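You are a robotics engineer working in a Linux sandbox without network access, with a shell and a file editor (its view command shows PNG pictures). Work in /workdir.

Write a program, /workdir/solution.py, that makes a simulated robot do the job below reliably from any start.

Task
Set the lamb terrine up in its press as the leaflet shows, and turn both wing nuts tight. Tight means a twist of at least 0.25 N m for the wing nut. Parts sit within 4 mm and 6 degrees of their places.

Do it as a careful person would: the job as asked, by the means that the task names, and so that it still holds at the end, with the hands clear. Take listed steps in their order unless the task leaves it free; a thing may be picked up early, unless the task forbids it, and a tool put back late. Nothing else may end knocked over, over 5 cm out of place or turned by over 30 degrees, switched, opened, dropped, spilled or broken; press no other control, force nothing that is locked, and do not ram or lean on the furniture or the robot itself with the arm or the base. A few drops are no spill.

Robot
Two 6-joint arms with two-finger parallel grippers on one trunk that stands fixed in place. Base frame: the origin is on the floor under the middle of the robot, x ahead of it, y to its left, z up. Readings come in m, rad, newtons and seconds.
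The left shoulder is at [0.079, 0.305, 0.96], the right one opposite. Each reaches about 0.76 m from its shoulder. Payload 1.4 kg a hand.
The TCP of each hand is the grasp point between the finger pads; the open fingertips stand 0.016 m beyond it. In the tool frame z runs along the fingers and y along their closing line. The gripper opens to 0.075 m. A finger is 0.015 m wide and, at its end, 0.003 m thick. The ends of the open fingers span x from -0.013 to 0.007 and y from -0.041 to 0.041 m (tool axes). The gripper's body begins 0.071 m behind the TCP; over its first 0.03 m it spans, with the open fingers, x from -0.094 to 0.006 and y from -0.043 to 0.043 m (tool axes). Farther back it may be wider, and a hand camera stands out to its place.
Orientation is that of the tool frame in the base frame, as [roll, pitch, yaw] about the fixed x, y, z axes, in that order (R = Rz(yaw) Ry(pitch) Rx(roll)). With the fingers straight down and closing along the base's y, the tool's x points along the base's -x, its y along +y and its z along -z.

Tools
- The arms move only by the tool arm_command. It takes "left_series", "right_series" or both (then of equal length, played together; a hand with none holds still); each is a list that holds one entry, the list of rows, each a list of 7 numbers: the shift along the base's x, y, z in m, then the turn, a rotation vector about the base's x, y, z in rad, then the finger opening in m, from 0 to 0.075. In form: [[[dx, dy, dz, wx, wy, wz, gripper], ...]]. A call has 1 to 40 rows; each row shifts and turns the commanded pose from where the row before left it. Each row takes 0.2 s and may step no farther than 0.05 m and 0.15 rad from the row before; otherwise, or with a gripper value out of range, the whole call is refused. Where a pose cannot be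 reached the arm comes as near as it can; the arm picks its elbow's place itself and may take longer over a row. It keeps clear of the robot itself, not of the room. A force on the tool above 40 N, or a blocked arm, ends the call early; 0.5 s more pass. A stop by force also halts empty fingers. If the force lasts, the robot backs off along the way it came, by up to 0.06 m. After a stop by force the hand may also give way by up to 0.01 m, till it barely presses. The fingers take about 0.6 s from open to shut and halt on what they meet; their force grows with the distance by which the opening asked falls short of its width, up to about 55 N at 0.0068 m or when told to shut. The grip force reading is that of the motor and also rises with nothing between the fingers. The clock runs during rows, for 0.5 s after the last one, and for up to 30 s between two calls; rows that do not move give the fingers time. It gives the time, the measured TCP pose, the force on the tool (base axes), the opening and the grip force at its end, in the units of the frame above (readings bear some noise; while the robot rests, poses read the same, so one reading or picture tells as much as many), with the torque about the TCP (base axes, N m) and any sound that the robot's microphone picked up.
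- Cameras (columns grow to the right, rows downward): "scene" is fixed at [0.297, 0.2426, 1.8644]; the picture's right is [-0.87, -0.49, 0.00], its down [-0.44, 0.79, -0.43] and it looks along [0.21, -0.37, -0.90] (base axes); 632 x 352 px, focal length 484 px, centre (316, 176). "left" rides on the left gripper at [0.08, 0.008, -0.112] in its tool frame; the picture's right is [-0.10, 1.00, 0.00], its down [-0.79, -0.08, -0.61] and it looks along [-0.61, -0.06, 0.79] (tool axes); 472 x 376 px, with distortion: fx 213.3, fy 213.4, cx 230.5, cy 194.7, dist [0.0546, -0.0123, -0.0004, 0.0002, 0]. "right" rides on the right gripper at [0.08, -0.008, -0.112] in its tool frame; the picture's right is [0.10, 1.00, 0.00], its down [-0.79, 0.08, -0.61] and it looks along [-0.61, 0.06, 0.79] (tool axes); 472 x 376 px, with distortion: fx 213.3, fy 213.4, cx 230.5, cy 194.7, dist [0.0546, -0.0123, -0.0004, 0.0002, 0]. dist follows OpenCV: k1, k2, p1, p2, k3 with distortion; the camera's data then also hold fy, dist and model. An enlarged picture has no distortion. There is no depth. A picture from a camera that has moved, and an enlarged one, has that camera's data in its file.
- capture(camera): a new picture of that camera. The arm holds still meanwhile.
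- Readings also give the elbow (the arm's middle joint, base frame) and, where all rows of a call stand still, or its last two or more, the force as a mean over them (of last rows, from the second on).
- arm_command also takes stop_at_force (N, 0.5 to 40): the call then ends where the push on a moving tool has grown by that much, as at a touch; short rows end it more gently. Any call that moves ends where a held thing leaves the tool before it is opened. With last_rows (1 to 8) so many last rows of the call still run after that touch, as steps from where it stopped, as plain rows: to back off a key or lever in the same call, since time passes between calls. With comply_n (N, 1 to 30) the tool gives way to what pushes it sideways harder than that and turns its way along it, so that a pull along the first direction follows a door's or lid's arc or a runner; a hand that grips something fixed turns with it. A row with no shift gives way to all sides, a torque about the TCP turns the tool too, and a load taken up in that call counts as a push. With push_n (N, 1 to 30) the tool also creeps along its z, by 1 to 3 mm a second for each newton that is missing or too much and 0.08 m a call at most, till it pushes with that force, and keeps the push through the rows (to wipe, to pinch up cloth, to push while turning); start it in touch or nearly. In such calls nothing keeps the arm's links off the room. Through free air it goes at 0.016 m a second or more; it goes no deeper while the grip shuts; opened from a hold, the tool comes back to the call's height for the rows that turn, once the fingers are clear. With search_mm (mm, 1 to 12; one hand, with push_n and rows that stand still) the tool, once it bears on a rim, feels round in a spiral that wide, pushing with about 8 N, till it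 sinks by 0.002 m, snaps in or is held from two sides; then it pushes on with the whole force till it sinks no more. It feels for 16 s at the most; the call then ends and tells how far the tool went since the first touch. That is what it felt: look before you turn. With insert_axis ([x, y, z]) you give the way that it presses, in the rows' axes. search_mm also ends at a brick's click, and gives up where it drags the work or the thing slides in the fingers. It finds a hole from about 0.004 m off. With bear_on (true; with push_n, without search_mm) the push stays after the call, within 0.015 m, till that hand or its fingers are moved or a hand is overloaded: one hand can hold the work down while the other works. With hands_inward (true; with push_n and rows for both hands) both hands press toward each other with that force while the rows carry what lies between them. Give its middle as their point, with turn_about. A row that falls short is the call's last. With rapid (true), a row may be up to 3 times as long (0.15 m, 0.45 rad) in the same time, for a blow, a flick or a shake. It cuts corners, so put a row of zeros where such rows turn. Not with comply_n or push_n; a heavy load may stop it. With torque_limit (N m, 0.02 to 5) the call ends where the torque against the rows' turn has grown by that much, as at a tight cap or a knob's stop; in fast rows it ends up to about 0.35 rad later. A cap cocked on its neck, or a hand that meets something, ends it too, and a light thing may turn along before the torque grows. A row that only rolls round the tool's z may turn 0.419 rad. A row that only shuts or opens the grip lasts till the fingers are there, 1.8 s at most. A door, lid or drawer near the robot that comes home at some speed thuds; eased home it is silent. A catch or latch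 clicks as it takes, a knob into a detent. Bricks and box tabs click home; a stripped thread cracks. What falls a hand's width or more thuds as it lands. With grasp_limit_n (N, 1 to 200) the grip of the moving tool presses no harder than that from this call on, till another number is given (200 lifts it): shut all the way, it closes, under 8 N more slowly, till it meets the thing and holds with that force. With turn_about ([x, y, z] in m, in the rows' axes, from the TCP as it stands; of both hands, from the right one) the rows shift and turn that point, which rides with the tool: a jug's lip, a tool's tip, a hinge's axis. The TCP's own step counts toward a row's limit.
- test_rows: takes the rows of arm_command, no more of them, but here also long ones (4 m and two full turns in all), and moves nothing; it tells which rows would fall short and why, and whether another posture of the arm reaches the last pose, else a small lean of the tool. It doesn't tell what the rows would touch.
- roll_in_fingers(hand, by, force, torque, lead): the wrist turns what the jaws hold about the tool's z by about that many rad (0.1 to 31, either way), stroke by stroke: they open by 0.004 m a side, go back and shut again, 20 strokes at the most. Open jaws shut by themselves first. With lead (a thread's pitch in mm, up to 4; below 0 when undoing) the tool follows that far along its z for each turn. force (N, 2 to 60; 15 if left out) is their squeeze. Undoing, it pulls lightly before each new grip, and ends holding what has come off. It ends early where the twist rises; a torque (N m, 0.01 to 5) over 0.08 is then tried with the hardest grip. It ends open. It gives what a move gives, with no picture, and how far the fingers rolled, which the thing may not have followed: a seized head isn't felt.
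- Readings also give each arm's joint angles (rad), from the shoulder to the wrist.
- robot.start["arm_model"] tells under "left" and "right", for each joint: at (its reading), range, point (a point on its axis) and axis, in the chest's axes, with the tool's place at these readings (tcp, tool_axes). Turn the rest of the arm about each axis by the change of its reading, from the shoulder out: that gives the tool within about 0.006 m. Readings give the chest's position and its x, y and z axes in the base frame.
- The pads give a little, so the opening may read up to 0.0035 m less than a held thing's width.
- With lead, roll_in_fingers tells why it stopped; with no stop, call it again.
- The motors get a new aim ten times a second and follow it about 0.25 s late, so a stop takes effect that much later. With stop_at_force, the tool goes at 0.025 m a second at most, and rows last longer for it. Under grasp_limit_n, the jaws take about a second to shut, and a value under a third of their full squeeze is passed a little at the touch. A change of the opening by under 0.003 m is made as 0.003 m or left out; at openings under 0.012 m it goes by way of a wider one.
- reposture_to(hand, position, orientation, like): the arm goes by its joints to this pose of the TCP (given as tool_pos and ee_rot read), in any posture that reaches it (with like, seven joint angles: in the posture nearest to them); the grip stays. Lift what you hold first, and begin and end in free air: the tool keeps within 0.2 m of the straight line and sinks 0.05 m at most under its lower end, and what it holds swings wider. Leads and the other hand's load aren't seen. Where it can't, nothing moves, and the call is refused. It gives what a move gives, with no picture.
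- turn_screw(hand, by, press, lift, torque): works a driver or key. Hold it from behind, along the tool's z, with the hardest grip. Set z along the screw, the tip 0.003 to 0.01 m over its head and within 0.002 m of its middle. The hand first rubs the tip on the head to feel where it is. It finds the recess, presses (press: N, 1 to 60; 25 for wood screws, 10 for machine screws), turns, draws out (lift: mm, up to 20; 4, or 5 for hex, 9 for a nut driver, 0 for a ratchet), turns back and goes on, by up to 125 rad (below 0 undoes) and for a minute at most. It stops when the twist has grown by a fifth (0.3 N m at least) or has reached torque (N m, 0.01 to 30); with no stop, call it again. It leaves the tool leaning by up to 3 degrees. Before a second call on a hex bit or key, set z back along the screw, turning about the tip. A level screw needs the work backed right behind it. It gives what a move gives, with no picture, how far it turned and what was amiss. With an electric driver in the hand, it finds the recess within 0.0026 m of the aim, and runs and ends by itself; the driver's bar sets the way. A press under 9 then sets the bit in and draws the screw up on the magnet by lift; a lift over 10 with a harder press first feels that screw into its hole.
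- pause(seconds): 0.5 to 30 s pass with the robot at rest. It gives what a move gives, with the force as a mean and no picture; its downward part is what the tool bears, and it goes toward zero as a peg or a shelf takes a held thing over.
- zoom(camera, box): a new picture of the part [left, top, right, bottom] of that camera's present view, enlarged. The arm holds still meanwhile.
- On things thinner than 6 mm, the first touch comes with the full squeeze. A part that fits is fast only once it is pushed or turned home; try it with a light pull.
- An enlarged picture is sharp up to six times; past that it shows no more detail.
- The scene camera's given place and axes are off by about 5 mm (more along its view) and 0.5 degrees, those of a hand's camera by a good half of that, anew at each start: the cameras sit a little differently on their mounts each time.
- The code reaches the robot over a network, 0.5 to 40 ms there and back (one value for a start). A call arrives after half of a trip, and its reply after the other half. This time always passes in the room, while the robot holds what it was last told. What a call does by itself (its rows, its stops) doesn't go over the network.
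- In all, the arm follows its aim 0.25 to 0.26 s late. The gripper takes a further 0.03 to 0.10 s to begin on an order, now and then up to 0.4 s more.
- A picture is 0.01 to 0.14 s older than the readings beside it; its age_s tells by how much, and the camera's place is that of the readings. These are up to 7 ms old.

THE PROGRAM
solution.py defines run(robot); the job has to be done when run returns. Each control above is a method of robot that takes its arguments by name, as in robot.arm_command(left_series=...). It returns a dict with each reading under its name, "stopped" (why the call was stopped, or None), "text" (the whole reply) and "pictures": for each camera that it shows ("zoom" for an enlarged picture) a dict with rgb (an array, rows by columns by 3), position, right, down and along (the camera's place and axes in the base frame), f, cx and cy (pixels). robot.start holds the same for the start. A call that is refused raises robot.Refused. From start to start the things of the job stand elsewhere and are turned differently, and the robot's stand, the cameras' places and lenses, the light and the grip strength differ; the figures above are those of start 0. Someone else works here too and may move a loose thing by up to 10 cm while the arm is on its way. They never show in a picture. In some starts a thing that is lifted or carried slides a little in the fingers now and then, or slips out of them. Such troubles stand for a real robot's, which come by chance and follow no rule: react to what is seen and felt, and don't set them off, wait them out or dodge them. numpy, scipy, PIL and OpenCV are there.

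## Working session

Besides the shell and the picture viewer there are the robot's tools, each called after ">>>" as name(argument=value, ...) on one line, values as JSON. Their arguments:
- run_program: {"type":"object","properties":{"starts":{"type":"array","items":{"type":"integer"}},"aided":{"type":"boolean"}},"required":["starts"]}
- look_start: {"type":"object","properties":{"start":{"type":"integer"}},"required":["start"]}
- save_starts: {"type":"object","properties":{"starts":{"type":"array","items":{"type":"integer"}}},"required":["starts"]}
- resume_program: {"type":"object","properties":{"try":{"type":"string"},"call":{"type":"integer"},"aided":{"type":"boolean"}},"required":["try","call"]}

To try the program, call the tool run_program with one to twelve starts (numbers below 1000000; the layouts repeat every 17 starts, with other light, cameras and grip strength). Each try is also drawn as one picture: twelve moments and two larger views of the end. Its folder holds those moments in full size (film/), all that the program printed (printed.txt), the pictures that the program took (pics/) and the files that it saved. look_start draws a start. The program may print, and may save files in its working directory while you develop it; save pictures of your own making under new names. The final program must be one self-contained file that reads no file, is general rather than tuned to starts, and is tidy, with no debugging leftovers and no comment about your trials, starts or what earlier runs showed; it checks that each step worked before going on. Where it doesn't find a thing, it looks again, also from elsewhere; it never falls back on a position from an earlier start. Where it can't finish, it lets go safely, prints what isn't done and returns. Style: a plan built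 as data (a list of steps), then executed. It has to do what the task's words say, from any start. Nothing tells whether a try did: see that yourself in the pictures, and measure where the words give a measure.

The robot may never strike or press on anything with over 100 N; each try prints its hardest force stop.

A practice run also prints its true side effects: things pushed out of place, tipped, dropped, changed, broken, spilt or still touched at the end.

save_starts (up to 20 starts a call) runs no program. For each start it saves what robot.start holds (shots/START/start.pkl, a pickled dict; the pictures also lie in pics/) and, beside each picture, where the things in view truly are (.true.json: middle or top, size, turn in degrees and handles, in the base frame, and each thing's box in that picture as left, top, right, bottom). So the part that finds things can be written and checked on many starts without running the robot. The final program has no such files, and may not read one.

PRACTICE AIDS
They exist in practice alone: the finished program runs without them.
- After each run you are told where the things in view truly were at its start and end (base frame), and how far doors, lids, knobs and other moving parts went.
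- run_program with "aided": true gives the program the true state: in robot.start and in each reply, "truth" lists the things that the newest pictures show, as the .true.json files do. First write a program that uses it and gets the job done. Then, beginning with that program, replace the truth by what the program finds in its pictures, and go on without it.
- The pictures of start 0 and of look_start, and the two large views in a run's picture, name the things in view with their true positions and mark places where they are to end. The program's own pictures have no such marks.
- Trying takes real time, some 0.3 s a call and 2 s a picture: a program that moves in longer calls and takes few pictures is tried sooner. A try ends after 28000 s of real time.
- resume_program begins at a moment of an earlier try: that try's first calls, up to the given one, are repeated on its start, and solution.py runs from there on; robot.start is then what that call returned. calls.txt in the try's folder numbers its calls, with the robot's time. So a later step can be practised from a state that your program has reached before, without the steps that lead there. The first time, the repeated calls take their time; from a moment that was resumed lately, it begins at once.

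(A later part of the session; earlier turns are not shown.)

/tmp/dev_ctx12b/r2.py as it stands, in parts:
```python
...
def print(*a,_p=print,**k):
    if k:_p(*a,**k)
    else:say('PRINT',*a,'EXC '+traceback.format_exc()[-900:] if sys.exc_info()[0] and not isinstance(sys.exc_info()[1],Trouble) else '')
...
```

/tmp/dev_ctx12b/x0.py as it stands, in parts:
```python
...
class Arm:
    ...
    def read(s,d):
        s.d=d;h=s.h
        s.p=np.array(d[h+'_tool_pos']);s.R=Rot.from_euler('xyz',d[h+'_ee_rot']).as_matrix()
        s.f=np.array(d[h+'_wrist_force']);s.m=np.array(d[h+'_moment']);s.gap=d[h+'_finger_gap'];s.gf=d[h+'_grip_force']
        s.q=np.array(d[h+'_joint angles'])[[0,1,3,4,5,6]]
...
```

```bash
cd /workdir; wc -l solution.py; python -c "import ast;ast.parse(open('solution.py').read());print('ok')"; grep -n "open(\|pickle\|truth" solution.py | head; ls /workdir | head -50
```

```text
2887 solution.py
ok
dev
lay
pics
runs
shots
solution.py
start0
```

>>> run_program(starts=[102,105,108,110,111,113,116,117,120,123])

```text
start 102: the program ran to its end; ended at 1897 s after 1637 calls; force stops 0; side effects: none; picture: runs/029_start102/film.png
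truly, at the start (base frame, m): press base middle [0.739, -0.085, 0.816], turned -97.0 degrees; drip pan middle [0.57, 0.065, 0.748], turned -90.0 degrees; terrine mould middle [0.474, 0.037, 0.77], turned 93.0 degrees; pressing plate middle [0.515, -0.077, 0.758], turned 0.0 degrees; press beam middle [0.583, -0.275, 0.748], turned -90.0 degrees; press spring middle [0.625, -0.139, 0.745], turned -56.0 degrees; thick washer middle [0.515, -0.31, 0.749], turned 90.0 degrees; press spring middle [0.5, -0.214, 0.755], turned -15.0 degrees; thick washer middle [0.515, -0.37, 0.749], turned 90.0 degrees; wing nut middle [0.413, -0.129, 0.742], turned -114.0 degrees; wing nut middle [0.442, -0.398, 0.748], turned 125.0 degrees; mould board middle [0.515, 0.025, 0.735], turned -90.0 degrees; mixing wheel middle [0.442, 0.225, 0.754], turned 90.0 degrees; press parts board middle [0.515, -0.275, 0.743], turned -90.0 degrees; sealing ring middle [0.527, 0.225, 0.75], turned 90.0 degrees; spout cap middle [0.442, 0.31, 0.748], turned 90.0 degrees
truly, at the end (base frame, m): press base middle [0.426, 0.029, 0.824], turned -89.0 degrees; drip pan middle [0.428, 0.028, 0.771], turned -89.0 degrees; terrine mould middle [0.426, 0.028, 0.797], turned 91.0 degrees; pressing plate middle [0.425, 0.028, 0.832], turned 91.0 degrees; press beam middle [0.425, 0.029, 0.858], turned 91.0 degrees; press spring middle [0.422, 0.137, 0.881], turned -28.0 degrees; thick washer middle [0.421, 0.137, 0.897], turned 119.0 degrees; press spring middle [0.425, -0.079, 0.881], turned 18.0 degrees; thick washer middle [0.424, -0.079, 0.897], turned 139.0 degrees; wing nut middle [0.42, 0.137, 0.916], turned -29.0 degrees; wing nut middle [0.228, 0.024, 0.054], turned -157.0 degrees; goat cheese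 round middle [0.417, 0.523, 0.748], turned 90.0 degrees
stand the base within reach: the base doesn't follow the hand
stand the base within reach: the base doesn't follow the hand
stand the base within reach: the way for the base isn't clear
stand the base within reach: the base doesn't stand well
start the first wing nut: there is no way to bring the nut to its place
start the second wing nut: a move was stopped: stopped in row 1 (right hand): the held thing left the tool; the commanded pose is now the measured one
start the second wing nut: not found: nut
start the second wing nut: there is no clear way for the hand
start the second wing nut: there is no clear way for the hand
start the second wing nut: the nut isn't where it was
start the second wing nut: the nut isn't where it was
start the second wing nut: not found: nut
start the second wing nut: there is no clear way for the hand
Not done: start the second wing nut; run the wing nuts down; turn both wing nuts tight

start 105: the program ran to its end; ended at 1441 s after 991 calls; force stops 0; side effects: none; picture: runs/029_start105/film.png
truly, at the start (base frame, m): press base middle [0.571, -0.006, 0.816], turned -86.0 degrees; drip pan middle [0.414, 0.216, 0.748], turned -91.0 degrees; terrine mould middle [0.299, 0.223, 0.77], turned -91.0 degrees; pressing plate middle [0.356, 0.075, 0.758], turned -1.0 degrees; press beam middle [0.433, -0.125, 0.748], turned -90.0 degrees; press spring middle [0.46, 0.086, 0.755], turned -121.0 degrees; thick washer middle [0.365, -0.16, 0.749], turned 90.0 degrees; press spring middle [0.349, -0.064, 0.755], turned 33.0 degrees; thick washer middle [0.365, -0.22, 0.749], turned 90.0 degrees; wing nut middle [0.244, 0.002, 0.74], turned 90.0 degrees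; wing nut middle [0.315, -0.008, 0.748], turned -50.0 degrees; mould board middle [0.358, 0.177, 0.735], turned -91.0 degrees; press parts board middle [0.365, -0.125, 0.743], turned -90.0 degrees; mixing wheel middle [0.292, 0.375, 0.754], turned 90.0 degrees; sealing ring middle [0.377, 0.375, 0.75], turned 90.0 degrees; shaker beaker middle [0.48, 0.37, 0.796], turned -90.0 degrees
truly, at the end (base frame, m): press base middle [0.32, 0.186, 0.826], turned -92.0 degrees; drip pan middle [0.32, 0.186, 0.773], turned -92.0 degrees; terrine mould middle [0.319, 0.187, 0.799], turned -92.0 degrees; pressing plate middle [0.319, 0.186, 0.834], turned -92.0 degrees; press beam middle [0.32, 0.187, 0.86], turned -92.0 degrees; press spring middle [0.324, 0.294, 0.882], turned -64.0 degrees; thick washer middle [0.324, 0.294, 0.899], turned 121.0 degrees; press spring middle [0.316, 0.079, 0.883], turned 28.0 degrees; thick washer middle [0.315, 0.079, 0.899], turned 14.0 degrees; wing nut middle [0.324, 0.294, 0.911], turned 58.0 degrees; wing nut middle [0.315, 0.078, 0.911], turned 57.0 degrees; spout cap middle [0.292, 0.46, 0.748], turned 90.0 degrees; goat cheese round middle [0.267, 0.673, 0.748], turned 90.0 degrees; mixing wheel middle [0.292, 0.375, 0.754], turned 90.0 degrees; shaker lid middle [0.377, 0.468, 0.766], turned 90.0 degrees; drying board middle [0.337, 0.42, 0.739], turned -90.0 degrees
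The terrine is in its press and both wing nuts are tight.

start 108: the program ran to its end; ended at 1599 s after 1118 calls; force stops 0; side effects: none; picture: runs/029_start108/film.png
truly, at the start (base frame, m): press base middle [0.742, -0.032, 0.816], turned -93.0 degrees; drip pan middle [0.582, 0.169, 0.748], turned -90.0 degrees; terrine mould middle [0.467, 0.174, 0.77], turned -90.0 degrees; pressing plate middle [0.527, 0.027, 0.758], turned 0.0 degrees; press beam middle [0.594, -0.169, 0.748], turned -85.0 degrees; press spring middle [0.54, -0.135, 0.755], turned -16.0 degrees; thick washer middle [0.529, -0.209, 0.749], turned 95.0 degrees; press spring middle [0.628, -0.065, 0.745], turned -86.0 degrees; thick washer middle [0.534, -0.269, 0.749], turned 95.0 degrees; wing nut middle [0.488, -0.158, 0.748], turned 93.0 degrees; wing nut middle [0.418, -0.201, 0.739], turned -167.0 degrees; spout cap middle [0.442, 0.41, 0.748], turned 90.0 degrees; mixing wheel middle [0.442, 0.325, 0.754], turned 90.0 degrees; shaker lid middle [0.527, 0.418, 0.766], turned 90.0 degrees; drying board middle [0.487, 0.37, 0.739], turned -90.0 degrees; goat cheese round middle [0.417, 0.623, 0.748], turned 90.0 degrees
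truly, at the end (base frame, m): press base middle [0.441, 0.038, 0.824], turned -90.0 degrees; drip pan middle [0.442, 0.039, 0.771], turned -90.0 degrees; terrine mould middle [0.44, 0.038, 0.797], turned -90.0 degrees; pressing plate middle [0.438, 0.037, 0.832], turned -91.0 degrees; press beam middle [0.438, 0.038, 0.858], turned -91.0 degrees; press spring middle [0.437, -0.07, 0.881], turned -1.0 degrees; press spring middle [0.438, 0.146, 0.881], turned -70.0 degrees; thick washer middle [0.437, -0.069, 0.897], turned 81.0 degrees; wing nut middle [0.436, -0.07, 0.909], turned 114.0 degrees; wing nut middle [0.438, 0.146, 0.909], turned 72.0 degrees; goat cheese round middle [0.417, 0.623, 0.748], turned 90.0 degrees; spout cap middle [0.442, 0.41, 0.748], turned 90.0 degrees
stand the base within reach: the plate didn't stay where it was put
lay the pressing plate on the terrine: the plate isn't where it was
lay the pressing plate on the terrine: the plate isn't where it was
The terrine is in its press and both wing nuts are tight.

start 110: the program ran to its end; ended at 1610 s after 1111 calls; force stops 0; side effects: none; picture: runs/029_start110/film.png
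truly, at the start (base frame, m): press base middle [0.635, 0.047, 0.816], turned -92.0 degrees; drip pan middle [0.463, 0.206, 0.748], turned -95.0 degrees; terrine mould middle [0.327, 0.217, 0.77], turned -98.0 degrees; pressing plate middle [0.397, 0.069, 0.758], turned -5.0 degrees; press beam middle [0.483, -0.125, 0.748], turned -90.0 degrees; press spring middle [0.543, -0.106, 0.739], turned 87.0 degrees; thick washer middle [0.415, -0.16, 0.749], turned 90.0 degrees; press spring middle [0.443, -0.072, 0.755], turned 2.0 degrees; thick washer middle [0.415, -0.22, 0.749], turned 90.0 degrees; wing nut middle [0.377, -0.096, 0.748], turned 86.0 degrees; wing nut middle [0.306, -0.025, 0.739], turned 81.0 degrees; press parts board middle [0.415, -0.125, 0.743], turned -90.0 degrees; mould board middle [0.405, 0.171, 0.735], turned -95.0 degrees; tea towel middle [0.438, -0.429, 0.759], its own corners [[0.587, -0.384, 0.737], [0.45, -0.407, 0.737], [0.318, -0.503, 0.748], [0.409, -0.442, 0.788]], 19% lying open; wooden tray middle [0.46, -0.405, 0.747], turned -90.0 degrees; mixing wheel middle [0.342, 0.375, 0.754], turned 90.0 degrees
truly, at the end (base frame, m): press base middle [0.427, 0.174, 0.826], turned -100.0 degrees; drip pan middle [0.426, 0.174, 0.773], turned 80.0 degrees; terrine mould middle [0.425, 0.173, 0.799], turned -100.0 degrees; pressing plate middle [0.425, 0.173, 0.834], turned 80.0 degrees; press beam middle [0.427, 0.175, 0.86], turned -100.0 degrees; press spring middle [0.408, 0.069, 0.882], turned 53.0 degrees; thick washer middle [0.445, 0.281, 0.899], turned 127.0 degrees; press spring middle [0.445, 0.281, 0.883], turned 36.0 degrees; thick washer middle [0.408, 0.068, 0.899], turned 118.0 degrees; wing nut middle [0.408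, 0.068, 0.911], turned 40.0 degrees; wing nut middle [0.445, 0.281, 0.911], turned 83.0 degrees; spout cap middle [0.342, 0.46, 0.748], turned 90.0 degrees; goat cheese round middle [0.317, 0.673, 0.748], turned 90.0 degrees; mixing wheel middle [0.342, 0.375, 0.754], turned 90.0 degrees; drying board middle [0.387, 0.42, 0.739], turned -90.0 degrees; shaker lid middle [0.427, 0.468, 0.766], turned 90.0 degrees
stand the base within reach: stopped in row 9 (left hand): the held thing left the tool; the commanded pose is now the measured one
The terrine is in its press and both wing nuts are tight.

start 111: the program ran to its end; ended at 1703 s after 1123 calls; force stops 0; side effects: none; picture: runs/029_start111/film.png
truly, at the start (base frame, m): press base middle [0.752, 0.087, 0.816], turned -91.0 degrees; drip pan middle [0.574, 0.204, 0.748], turned -91.0 degrees; terrine mould middle [0.434, 0.217, 0.77], turned 117.0 degrees; pressing plate middle [0.516, 0.064, 0.758], turned -1.0 degrees; press beam middle [0.583, -0.125, 0.748], turned -90.0 degrees; press spring middle [0.534, -0.054, 0.755], turned 46.0 degrees; thick washer middle [0.515, -0.16, 0.749], turned 90.0 degrees; press spring middle [0.643, -0.051, 0.739], turned -85.0 degrees; thick washer middle [0.515, -0.22, 0.749], turned 90.0 degrees; wing nut middle [0.454, -0.163, 0.748], turned 109.0 degrees; wing nut middle [0.434, -0.231, 0.748], turned -103.0 degrees; spout cap middle [0.442, 0.46, 0.748], turned 90.0 degrees; mixing wheel middle [0.442, 0.375, 0.754], turned 90.0 degrees; drying board middle [0.487, 0.42, 0.739], turned -90.0 degrees; shaker lid middle [0.527, 0.468, 0.766], turned 90.0 degrees; tea towel middle [0.538, -0.429, 0.759], its own corners [[0.687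, -0.384, 0.737], [0.55, -0.407, 0.737], [0.418, -0.503, 0.748], [0.509, -0.442, 0.788]], 19% lying open
truly, at the end (base frame, m): press base middle [0.445, 0.181, 0.826], turned -93.0 degrees; drip pan middle [0.445, 0.181, 0.773], turned -92.0 degrees; terrine mould middle [0.445, 0.181, 0.799], turned 88.0 degrees; pressing plate middle [0.445, 0.182, 0.834], turned -92.0 degrees; press beam middle [0.445, 0.181, 0.86], turned 87.0 degrees; press spring middle [0.44, 0.073, 0.882], turned 88.0 degrees; press spring middle [0.45, 0.288, 0.883], turned 106.0 degrees; thick washer middle [0.44, 0.073, 0.899], turned 173.0 degrees; wing nut middle [0.45, 0.289, 0.911], turned 103.0 degrees; wing nut middle [0.44, 0.073, 0.911], turned 47.0 degrees; spout cap middle [0.442, 0.46, 0.748], turned 90.0 degrees; goat cheese round middle [0.417, 0.673, 0.748], turned 90.0 degrees
The terrine is in its press and both wing nuts are tight.

start 113: the program ran to its end; ended at 1869 s after 1216 calls; force stops 0; side effects: none; picture: runs/029_start113/film.png
truly, at the start (base frame, m): press base middle [0.743, 0.071, 0.816], turned 86.0 degrees; drip pan middle [0.559, 0.218, 0.748], turned -89.0 degrees; terrine mould middle [0.412, 0.214, 0.77], turned 73.0 degrees; pressing plate middle [0.508, 0.075, 0.758], turned 1.0 degrees; press beam middle [0.577, -0.131, 0.748], turned -93.0 degrees; press spring middle [0.635, 0.002, 0.745], turned 81.0 degrees; thick washer middle [0.507, -0.163, 0.749], turned 87.0 degrees; press spring middle [0.632, 0.031, 0.739], turned -140.0 degrees; thick washer middle [0.505, -0.223, 0.749], turned 87.0 degrees; wing nut middle [0.454, -0.035, 0.748], turned -96.0 degrees; wing nut middle [0.4, -0.026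, 0.738], turned -30.0 degrees; mould board middle [0.505, 0.177, 0.735], turned -89.0 degrees; mixing wheel middle [0.442, 0.375, 0.754], turned 90.0 degrees; sealing ring middle [0.527, 0.375, 0.75], turned 90.0 degrees; tea towel middle [0.538, -0.429, 0.759], its own corners [[0.687, -0.384, 0.737], [0.55, -0.407, 0.737], [0.418, -0.503, 0.748], [0.509, -0.442, 0.788]], 19% lying open; drying board middle [0.487, 0.42, 0.739], turned -90.0 degrees
truly, at the end (base frame, m): press base middle [0.421, 0.185, 0.824], turned 91.0 degrees; drip pan middle [0.422, 0.186, 0.771], turned -89.0 degrees; terrine mould middle [0.42, 0.186, 0.797], turned -89.0 degrees; pressing plate middle [0.419, 0.185, 0.832], turned 91.0 degrees; press beam middle [0.419, 0.186, 0.858], turned -89.0 degrees; press spring middle [0.417, 0.293, 0.881], turned 119.0 degrees; press spring middle [0.42, 0.078, 0.881], turned -168.0 degrees; thick washer middle [0.419, 0.078, 0.897], turned 108.0 degrees; wing nut middle [0.419, 0.077, 0.909], turned -21.0 degrees; wing nut middle [0.415, 0.293, 0.909], turned 53.0 degrees; spout cap middle [0.442, 0.46, 0.748], turned 90.0 degrees; goat cheese round middle [0.417, 0.673, 0.748], turned 90.0 degrees
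put the first spring on: the fingers missed the spring
put the second spring on: there is no way to bring the spring to its place
put the second spring on: there is no way to bring the spring to its place
The terrine is in its press and both wing nuts are tight.

start 116: the program ran to its end; ended at 1675 s after 1158 calls; force stops 0; side effects: none; picture: runs/029_start116/film.png
truly, at the start (base frame, m): press base middle [0.684, 0.163, 0.816], turned -81.0 degrees; drip pan middle [0.52, 0.215, 0.748], turned -90.0 degrees; terrine mould middle [0.405, 0.22, 0.77], turned -90.0 degrees; pressing plate middle [0.465, 0.073, 0.758], turned 0.0 degrees; press beam middle [0.533, -0.125, 0.748], turned -90.0 degrees; press spring middle [0.596, -0.042, 0.745], turned -11.0 degrees; thick washer middle [0.465, -0.16, 0.749], turned 90.0 degrees; press spring middle [0.467, 0.028, 0.744], turned 129.0 degrees; thick washer middle [0.465, -0.22, 0.749], turned 90.0 degrees; wing nut middle [0.426, -0.24, 0.748], turned -105.0 degrees; wing nut middle [0.385, -0.1, 0.748], turned 139.0 degrees; spout cap middle [0.392, 0.46, 0.748], turned 90.0 degrees; mixing wheel middle [0.392, 0.375, 0.754], turned 90.0 degrees; tea towel middle [0.488, -0.429, 0.759], its own corners [[0.637, -0.384, 0.737], [0.5, -0.407, 0.737], [0.368, -0.503, 0.748], [0.459, -0.442, 0.788]], 19% lying open; shaker lid middle [0.477, 0.468, 0.766], turned 90.0 degrees; drying board middle [0.437, 0.42, 0.739], turned -90.0 degrees
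truly, at the end (base frame, m): press base middle [0.39, 0.184, 0.826], turned -93.0 degrees; drip pan middle [0.39, 0.184, 0.773], turned -92.0 degrees; terrine mould middle [0.389, 0.184, 0.799], turned -92.0 degrees; pressing plate middle [0.389, 0.185, 0.834], turned -92.0 degrees; press beam middle [0.39, 0.184, 0.86], turned -93.0 degrees; press spring middle [0.385, 0.076, 0.882], turned 14.0 degrees; thick washer middle [0.395, 0.292, 0.899], turned 127.0 degrees; press spring middle [0.395, 0.291, 0.883], turned -50.0 degrees; thick washer middle [0.386, 0.077, 0.899], turned 169.0 degrees; wing nut middle [0.385, 0.076, 0.911], turned 52.0 degrees; wing nut middle [0.395, 0.292, 0.911], turned 81.0 degrees; spout cap middle [0.392, 0.46, 0.748], turned 90.0 degrees; goat cheese round middle [0.367, 0.673, 0.748], turned 90.0 degrees; mixing wheel middle [0.392, 0.375, 0.754], turned 90.0 degrees
stand the base within reach: not found: base
set the mould in the pan: a move was stopped: stopped in row 8 (left hand): the held thing left the tool; the commanded pose is now the measured one
The terrine is in its press and both wing nuts are tight.

start 117: the program ran to its end; ended at 1543 s after 1078 calls; force stops 0; side effects: none; picture: runs/029_start117/film.png
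truly, at the start (base frame, m): press base middle [0.674, -0.13, 0.816], turned -95.0 degrees; drip pan middle [0.588, 0.095, 0.747], turned -172.0 degrees; terrine mould middle [0.411, 0.067, 0.77], turned -89.0 degrees; pressing plate middle [0.474, -0.079, 0.758], turned 1.0 degrees; press beam middle [0.533, -0.284, 0.748], turned -90.0 degrees; press spring middle [0.455, -0.151, 0.755], turned 3.0 degrees; thick washer middle [0.465, -0.319, 0.749], turned 90.0 degrees; press spring middle [0.492, -0.231, 0.755], turned -172.0 degrees; thick washer middle [0.465, -0.379, 0.749], turned 90.0 degrees; wing nut middle [0.405, -0.272, 0.748], turned 82.0 degrees; wing nut middle [0.411, -0.386, 0.748], turned -99.0 degrees; mould board middle [0.472, 0.023, 0.735], turned -89.0 degrees; mixing wheel middle [0.392, 0.225, 0.754], turned 90.0 degrees; tea towel middle [0.488, -0.579, 0.759], its own corners [[0.637, -0.534, 0.737], [0.5, -0.557, 0.737], [0.368, -0.653, 0.748], [0.459, -0.592, 0.788]], 19% lying open; sealing ring middle [0.477, 0.225, 0.75], turned 90.0 degrees; wooden tray middle [0.51, -0.555, 0.747], turned -90.0 degrees
truly, at the end (base frame, m): press base middle [0.38, 0.038, 0.824], turned -94.0 degrees; drip pan middle [0.382, 0.037, 0.771], turned 86.0 degrees; terrine mould middle [0.379, 0.037, 0.797], turned -94.0 degrees; pressing plate middle [0.376, 0.037, 0.832], turned 86.0 degrees; press beam middle [0.377, 0.038, 0.858], turned -94.0 degrees; thick washer middle [0.383, 0.145, 0.897], turned 171.0 degrees; press spring middle [0.369, -0.07, 0.88], turned -175.0 degrees; thick washer middle [0.368, -0.07, 0.897], turned -152.0 degrees; wing nut middle [0.382, 0.145, 0.909], turned 67.0 degrees; wing nut middle [0.368, -0.07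, 0.908], turned 112.0 degrees; goat cheese round middle [0.367, 0.523, 0.748], turned 90.0 degrees; topping board middle [0.367, 0.715, 0.735], turned -90.0 degrees; spout cap middle [0.392, 0.31, 0.748], turned 90.0 degrees; lamb patty middle [0.467, 0.557, 0.747], turned 90.0 degrees
stand the base within reach: the base doesn't stand well
The terrine is in its press and both wing nuts are tight.

start 120: the program ran to its end; ended at 1491 s after 1044 calls; force stops 0; side effects: none; picture: runs/029_start120/film.png
truly, at the start (base frame, m): press base middle [0.621, -0.027, 0.816], turned -89.0 degrees; drip pan middle [0.464, 0.121, 0.748], turned -89.0 degrees; terrine mould middle [0.349, 0.123, 0.77], turned -89.0 degrees; pressing plate middle [0.412, -0.022, 0.758], turned 1.0 degrees; press beam middle [0.48, -0.223, 0.748], turned -91.0 degrees; press spring middle [0.423, -0.171, 0.755], turned -92.0 degrees; thick washer middle [0.411, -0.256, 0.749], turned 89.0 degrees; press spring middle [0.505, -0.002, 0.755], turned 96.0 degrees; thick washer middle [0.41, -0.316, 0.749], turned 89.0 degrees; wing nut middle [0.359, -0.216, 0.748], turned -142.0 degrees; wing nut middle [0.399, -0.354, 0.748], turned 10.0 degrees; spout cap middle [0.342, 0.36, 0.748], turned 90.0 degrees; press parts board middle [0.412, -0.222, 0.743], turned -91.0 degrees; shaker lid middle [0.427, 0.368, 0.766], turned 90.0 degrees; mixing wheel middle [0.342, 0.275, 0.754], turned 90.0 degrees; drying board middle [0.387, 0.32, 0.739], turned -90.0 degrees
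truly, at the end (base frame, m): press base middle [0.37, 0.08, 0.826], turned -91.0 degrees; drip pan middle [0.37, 0.08, 0.773], turned 89.0 degrees; terrine mould middle [0.371, 0.081, 0.799], turned -91.0 degrees; pressing plate middle [0.371, 0.08, 0.834], turned 89.0 degrees; press beam middle [0.37, 0.079, 0.86], turned -91.0 degrees; press spring middle [0.369, -0.029, 0.883], turned -65.0 degrees; thick washer middle [0.371, 0.188, 0.899], turned 120.0 degrees; press spring middle [0.372, 0.187, 0.882], turned 159.0 degrees; thick washer middle [0.368, -0.028, 0.899], turned 135.0 degrees; wing nut middle [0.372, 0.188, 0.911], turned 62.0 degrees; wing nut middle [0.369, -0.028, 0.911], turned 133.0 degrees; spout cap middle [0.342, 0.36, 0.748], turned 90.0 degrees; tea towel middle [0.438, -0.529, 0.759], its own corners [[0.587, -0.484, 0.737], [0.45, -0.507, 0.737], [0.318, -0.603, 0.748], [0.409, -0.542, 0.788]], 19% lying open; mixing wheel middle [0.342, 0.275, 0.754], turned 90.0 degrees; shaker lid middle [0.427, 0.368, 0.766], turned 90.0 degrees; drying board middle [0.387, 0.32, 0.739], turned -90.0 degrees
set the mould in the pan: a move was stopped: stopped in row 6 (right hand): the held thing left the tool; the commanded pose is now the measured one
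The terrine is in its press and both wing nuts are tight.

start 123: the program ran to its end; ended at 1532 s after 1069 calls; force stops 0; side effects: none; picture: runs/029_start123/film.png
truly, at the start (base frame, m): press base middle [0.639, -0.208, 0.816], turned 90.0 degrees; drip pan middle [0.469, 0.065, 0.748], turned -91.0 degrees; terrine mould middle [0.355, 0.072, 0.77], turned -91.0 degrees; pressing plate middle [0.412, -0.076, 0.758], turned -1.0 degrees; press beam middle [0.483, -0.275, 0.748], turned -90.0 degrees; press spring middle [0.399, -0.142, 0.755], turned 119.0 degrees; thick washer middle [0.415, -0.31, 0.749], turned 90.0 degrees; press spring middle [0.443, -0.215, 0.755], turned -40.0 degrees; thick washer middle [0.415, -0.37, 0.749], turned 90.0 degrees; wing nut middle [0.309, -0.278, 0.739], turned 76.0 degrees; wing nut middle [0.354, -0.404, 0.748], turned 137.0 degrees; mould board middle [0.414, 0.026, 0.735], turned -91.0 degrees; press parts board middle [0.415, -0.275, 0.743], turned -90.0 degrees; mixing wheel middle [0.342, 0.225, 0.754], turned 90.0 degrees; sealing ring middle [0.427, 0.225, 0.75], turned 90.0 degrees; drying board middle [0.387, 0.27, 0.739], turned -90.0 degrees
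truly, at the end (base frame, m): press base middle [0.375, 0.028, 0.826], turned 87.0 degrees; drip pan middle [0.377, 0.029, 0.773], turned -93.0 degrees; terrine mould middle [0.376, 0.028, 0.799], turned -94.0 degrees; pressing plate middle [0.376, 0.027, 0.834], turned 85.0 degrees; press beam middle [0.376, 0.028, 0.86], turned -93.0 degrees; press spring middle [0.381, 0.135, 0.882], turned 60.0 degrees; thick washer middle [0.381, 0.136, 0.899], turned 165.0 degrees; press spring middle [0.368, -0.079, 0.882], turned -13.0 degrees; thick washer middle [0.369, -0.08, 0.899], turned -135.0 degrees; wing nut middle [0.382, 0.136, 0.911], turned 60.0 degrees; wing nut middle [0.369, -0.079, 0.911], turned 71.0 degrees; goat cheese round middle [0.317, 0.523, 0.748], turned 90.0 degrees; topping board middle [0.317, 0.715, 0.735], turned -90.0 degrees; spout cap middle [0.342, 0.31, 0.748], turned 90.0 degrees; lamb patty middle [0.417, 0.557, 0.747], turned 90.0 degrees; tea towel middle [0.438, -0.579, 0.759], its own corners [[0.588, -0.533, 0.737], [0.45, -0.557, 0.737], [0.318, -0.653, 0.748], [0.409, -0.592, 0.788]], 19% lying open
The terrine is in its press and both wing nuts are tight.
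```

```bash
cd /workdir; ls runs/029_start102 runs/029_start102/film; cat runs/029_start102/printed.txt; cp solution.py /tmp/solution_029.py
```

```text
runs/029_start102:
calls.txt
film
film.png
pics
printed.txt
solution.py

runs/029_start102/film:
00_0s.png
01_75s.png
02_129s.png
03_296s.png
04_419s.png
05_621s.png
06_820s.png
07_1014s.png
08_1243s.png
09_1623s.png
10_1694s.png
11_1897s.png
stand the base within reach: the base doesn't follow the hand
stand the base within reach: the base doesn't follow the hand
stand the base within reach: the way for the base isn't clear
stand the base within reach: the base doesn't stand well
start the first wing nut: there is no way to bring the nut to its place
start the second wing nut: a move was stopped: stopped in row 1 (right hand): the held thing left the tool; the commanded pose is now the measured one
start the second wing nut: not found: nut
start the second wing nut: there is no clear way for the hand
start the second wing nut: there is no clear way for the hand
start the second wing nut: the nut isn't where it was
start the second wing nut: the nut isn't where it was
start the second wing nut: not found: nut
start the second wing nut: there is no clear way for the hand
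Not done: start the second wing nut; run the wing nuts down; turn both wing nuts tight
```

View /workdir/runs/029_start102/film.png

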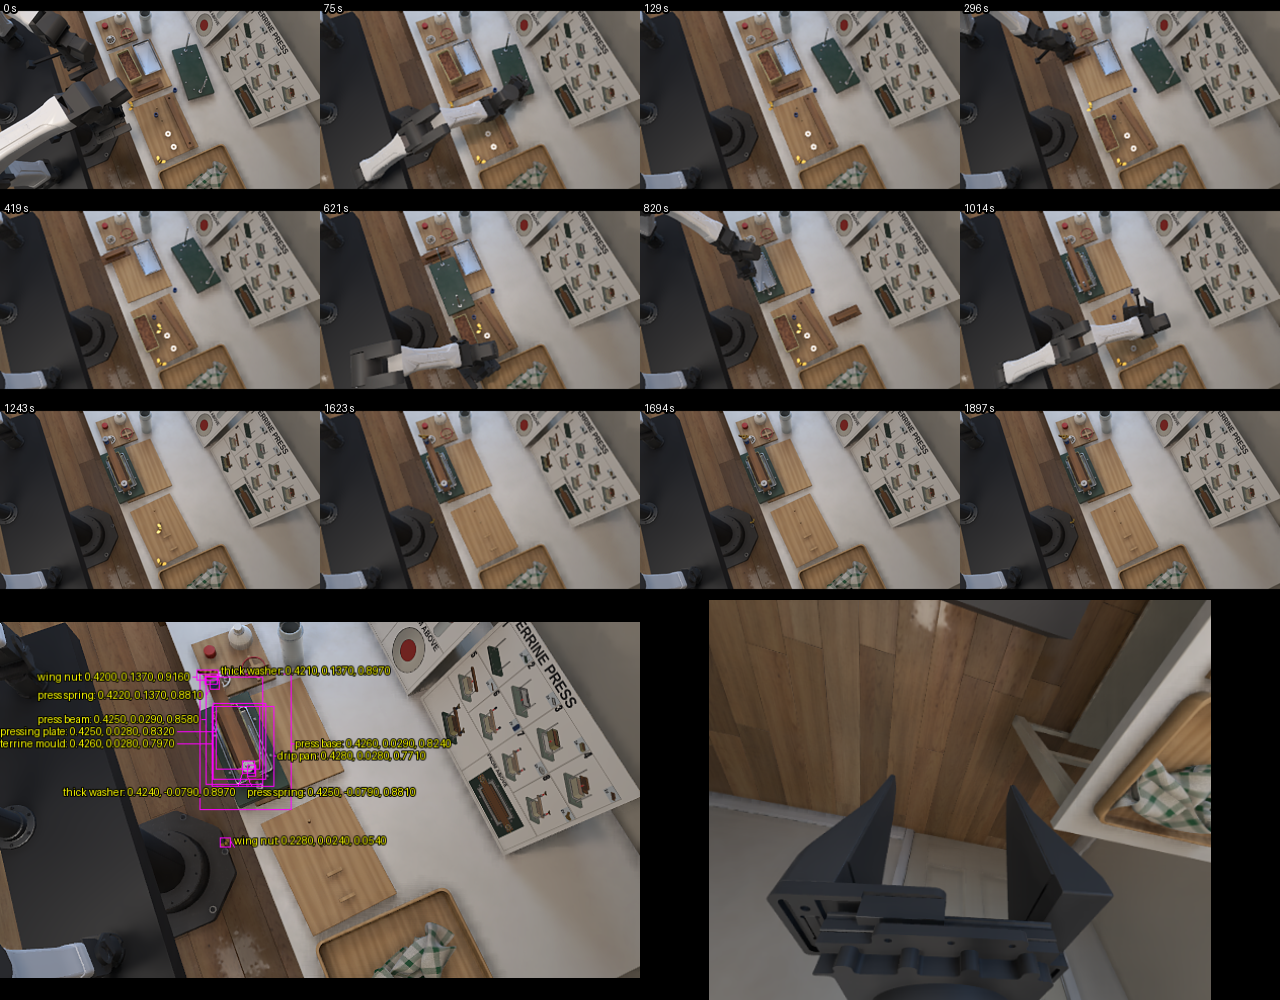

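```bash
cd /workdir; grep -n "left the tool" -B6 -A3 runs/029_start102/calls.txt | cut -c1-260 | tail -40; echo; tail -30 runs/029_start108/calls.txt | cut -c1-260; ls runs/029_start108/pics | wc -l; ls runs/029_start108/pics | tail
```

```text
1089 1556.5 s zoom
1090 1558.2 s arm_command
1091 1558.2 s zoom
1092 1559.3 s arm_command
1093 1561.0 s arm_command
1094 1562.0 s arm_command
1095 1563.0 s arm_command
1096 1564.1 s arm_command
1097 1565.6 s arm_command
1098 1570.8 s arm_command
1099 1571.5 s reposture_to
1100 1572.4 s arm_command
1101 1578.2 s arm_command
1102 1579.0 s reposture_to
1103 1579.9 s arm_command
1104 1579.9 s zoom
1105 1580.2 s zoom
1106 1581.9 s arm_command
1107 1581.9 s zoom
1108 1583.0 s arm_command
1109 1584.7 s arm_command
1110 1585.7 s arm_command
1111 1586.6 s arm_command
1112 1587.7 s arm_command
1113 1589.2 s arm_command
1114 1590.3 s arm_command
1115 1591.5 s arm_command
1116 1597.2 s arm_command
1117 1598.0 s reposture_to
1118 1598.9 s arm_command
700
961_zoom.json
961_zoom.png
969_zoom.json
969_zoom.png
977_zoom.json
977_zoom.png
985_zoom.json
985_zoom.png
993_zoom.json
993_zoom.png
```

```bash
cd /workdir; cat dev/k_nuts.py dev/l_main.py
```

```text
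# ---------------------------------------------------------------- the wing nuts

# The thread's pitch, and how far a nut goes down on it until it meets its washer.
PITCH, THREAD = 1.25 * MM, 0.0078
TWIST = 0.45
WING_GRIPS = pinches([UP * 0.014], 0.043, 0.066, range(-30, 31, 10), [0.011], X_AXIS, lean_cost=0.05)


def height_of(nut):
    """How far a nut stands over its washer, going by the angle that it has been wound down."""
    return THREAD - PITCH * nut.wound / (2 * np.pi)


def on_post(bench, nut):
    """The pose that a nut has on its post."""
    seat = seat_place(bench.base.place(), "nut", *nut.seat)
    return seat @ flat_pose(0, 0, max(height_of(nut), -MM), yaw_of(inverse(seat) @ nut.place()))


def screwed(place, angle):
    """The pose of a nut after it has been turned down its thread by this angle."""
    return place @ flat_pose(0, 0, -PITCH * angle / (2 * np.pi), -angle)


def wind(bench, hand, place, hold, angle, step, **options):
    """Moves a hand along with a nut that turns from this place. Returns whether the torque has stopped it."""
    angles = np.linspace(0, angle, int(abs(angle) / step) + 2)[1:]
    tools = np.array([screwed(place, turned_by) @ hold for turned_by in angles])
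    stopped = bench.send({hand: hand.exact(tools)}, **options)
    if stopped and "torque" not in stopped:
        raise Trouble(f"a turn was stopped: {stopped}")
    return bool(stopped)


def look_at_nut(bench, nut, camera):
    """Finds the heading of a nut that is on its post."""
    expected = on_post(bench, nut)
    for doubt, wanted in ((1, FOUND), (3, SEEN)):
        nut.set(expected, spread_of(np.array([0.25, 0.25, 0.7]) * doubt, (0.7, 0.7, 5 * doubt)), bench.base)
        if bench.look(camera, nut, nut.centre() + 0.035 * STAR) >= wanted:
            return
        camera.hand.loosen(2)
        bench.loosen_press(1)
    view = bench.enlarge(camera, nut.centre() + 0.035 * STAR, 0.006)
    for heading in HEADINGS:
        nut.set(expected @ heading, spread_of(1.5, (0.7, 0.7, 8)), bench.base)
        if bench.observe(view, camera, [nut]).get(nut, 0.0) >= FOUND:
            return
    raise Trouble("the nut doesn't show on its post")


def start_nut(bench, nut, side):
    """Sets the held nut on its post and turns it until a light pull shows that the thread has it."""
    hand = nut.hand
    for _ in range(5):
        way = Approach(bench, nut, side)
        way.line_up()
        way.aim()
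        way.feel_in(SEATS["nut"].guided)
        if way.is_in(way.entry + 0.001):
            bench.bear([hand], -0.3)
            wind(bench, hand, nut.place(), inverse(nut.pose), np.pi, 0.08, torque_limit=TWIST)
            height = way.offsets()[0]
            bench.bear([hand], 0.7)
            if way.offsets()[0] < height + 0.004:
                nut.seat, nut.wound = (side,), np.pi
                bench.bear([hand], 0.0)
                let_go(bench, hand)
                return look_at_nut(bench, nut, hand.camera)
        hand.load = nut.kind.load
        lift(bench, nut)
    raise Trouble("the thread doesn't take the nut")


def turn_nut(bench, nut, strokes):
    """Turns a nut by so many half turns at most. Returns whether it has withstood the twist without going on."""
    station = seat_station(bench.hands, nut, WING_GRIPS, seat_place(bench.base.place(), "nut", *nut.seat),
                           bench.obstacles([nut]))
    if not station.best():
        raise Trouble("no hand can turn the nut")
    hand, grip = bench.hands[station.best()[0]], WING_GRIPS[station.best()[1]]
    sweep = station.choice(*station.best())[1] @ turned(UP * -np.pi / 2)

    def swept(place):
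        """How far a pose of the nut is turned back from the middle of the wrist's sweep."""
        return yaw_of(inverse(bench.base.place() @ sweep) @ place)

    def wrist():
        return swept(hand.place() @ inverse(grip.tool))

    def nut_near(angle):
        """Of the nut's two like poses, the one that is nearer to this angle of the sweep."""
        place = on_post(bench, nut)
        return place @ turned(UP * np.pi * round((angle - swept(place)) / np.pi))

    bench.bring(hand, backed(nut_near(0.12) @ grip.tool, HOVER), grip.opening)
    bench.look_at_press(hand.camera, (0.4, 1.2))
    look_at_nut(bench, nut, hand.camera)
    bench.slide({hand: nut_near(wrist()) @ grip.tool})
    for _ in range(strokes):
        back = swept(nut_near(0.12)) - wrist()
        if abs(back) > 0.3:
            wind(bench, hand, screwed(nut_near(0.12), back), grip.tool, -back, 0.14)
            bench.recover_aim(hand, 1.5 * FRICTION)
        look_at_nut(bench, nut, hand.camera)
        place = nut_near(wrist())
        bench.settle({hand: place @ grip.tool}, 1.5 * MM, 3)
        bench.set_fingers({hand: 0})
        if not hand.holds(grip.width):
            raise Trouble("the fingers missed the nut's wings")
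        try:
            stopped = wind(bench, hand, place, grip.tool, max(swept(place) + np.pi / 2, 0.4), 0.1, torque_limit=TWIST)
        finally:
            angle = swept(place) - wrist()
            nut.pose, nut.wound = screwed(place, angle), nut.wound + angle
        bench.bear([hand], 0.0)
        bench.set_fingers({hand: grip.opening})
        if stopped:
            break
    bench.slide({hand: backed(hand.place(), HOVER)})
    return stopped and angle < 0.5


def run_down(bench):
    """Winds each nut down to a turn or so over its washer."""
    for nut in bench.named("nut"):
        strokes = int(2 * height_of(nut) / PITCH) - 1
        if strokes > 0:
            turn_nut(bench, nut, strokes)
    bench.finished.add(run_down)


def tighten(bench):
    """Gives the nuts half a turn each, the higher one first, so that the beam stays level, until neither goes on."""
    for _ in range(12):
        if all([turn_nut(bench, nut, 1) for nut in sorted(bench.named("nut"), key=height_of, reverse=True)]):
            return bench.finished.add(tighten)
# ---------------------------------------------------------------- the job

def seat_step(what, name, side=0):
    return Step(what, functools.partial(put_in, name=name, side=side),
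                lambda bench: any(thing.seat == (side,) for thing in bench.named(name)))


Step = collections.namedtuple("Step", "what do done")
PLAN = [
    Step("stand the base within reach", place_base, lambda bench: bench.seated() or stands_ready(bench)),
    seat_step("set the drip pan on the base", "pan"),
    seat_step("set the mould in the pan", "mould"),
    seat_step("lay the pressing plate on the terrine", "plate"),
    seat_step("lay the beam over the posts", "beam"),
    seat_step("put the first spring on", "spring", 1),
    seat_step("put the second spring on", "spring", -1),
    seat_step("put the first washer on", "washer", 1),
    seat_step("put the second washer on", "washer", -1),
    seat_step("start the first wing nut", "nut", 1),
    seat_step("start the second wing nut", "nut", -1),
    Step("run the wing nuts down", run_down, lambda bench: run_down in bench.finished),
    Step("turn both wing nuts tight", tighten, lambda bench: tighten in bench.finished),
]
ATTEMPTS = 8


def attempt(bench, step, failures):
    """Tries a step once. Returns whether it is done.

    After a failure of any kind the hands are freed and the table is looked over; after two, margins are narrowed."""
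    for hand in bench.hands:
        hand.daring = failures > 1
    try:
        if failures or step is PLAN[0]:
            for hand in bench.hands:
                free(bench, hand)
            look_over(bench)
        if not step.done(bench):
            step.do(bench)
        return step.done(bench)
    except Exception as trouble:
        print(f"{step.what}: {trouble}")
        return False


def run(robot):
    bench = Bench(robot)
    for number, step in enumerate(PLAN):
        if not any(attempt(bench, step, failures) for failures in range(ATTEMPTS)):
            print("Not done: " + "; ".join(left.what for left in PLAN[number:]))
            break
    else:
        print("The terrine is in its press and both wing nuts are tight.")
    for hand in bench.hands:
            free(bench, hand)
            bench.retire(hand)
```

```bash
cd /workdir; cat > /tmp/ends.py <<'E'
import sys
from PIL import Image, ImageDraw
run=sys.argv[1]; starts=sys.argv[2:]
W=Image.new('RGB',(640*3,360*((len(starts)+2)//3)))
for i,s in enumerate(starts):
    im=Image.open(f'runs/{run}_start{s}/film.png').convert('RGB')
    import glob
    f=sorted(glob.glob(f'runs/{run}_start{s}/film/*.png'))[-1]
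    e=Image.open(f).convert('RGB')
    ImageDraw.Draw(e).text((5,5),s,fill=(255,255,0))
    W.paste(e.resize((640,356)),(640*(i%3),360*(i//3)))
W.save('/tmp/ends.png'); print(W.size, e.size)
E
python /tmp/ends.py 029 105 108 110 111 113 116 117 120 123; cat runs/029_start108/pics/$(ls runs/029_start108/pics | sort -n | tail -2 | head -1) | head -c 600; ls runs/029_start108/pics | sort -n | tail -12
```

```text
(1920, 1080) (640, 400)
{"position": [0.3458, -0.1185, 1.0161], "right": [-0.4697, 0.8822, -0.0352], "down": [0.5842, 0.3405, 0.7368], "along": [0.662, 0.3255, -0.6752], "f": 803.1, "cx": 237.7, "cy": 242.9, "age_s": 0.026}1143_zoom.json
1143_zoom.png
1144_zoom.json
1144_zoom.png
1146_zoom.json
1146_zoom.png
1160_zoom.json
1160_zoom.png
1161_zoom.json
1161_zoom.png
1163_zoom.json
1163_zoom.png
```

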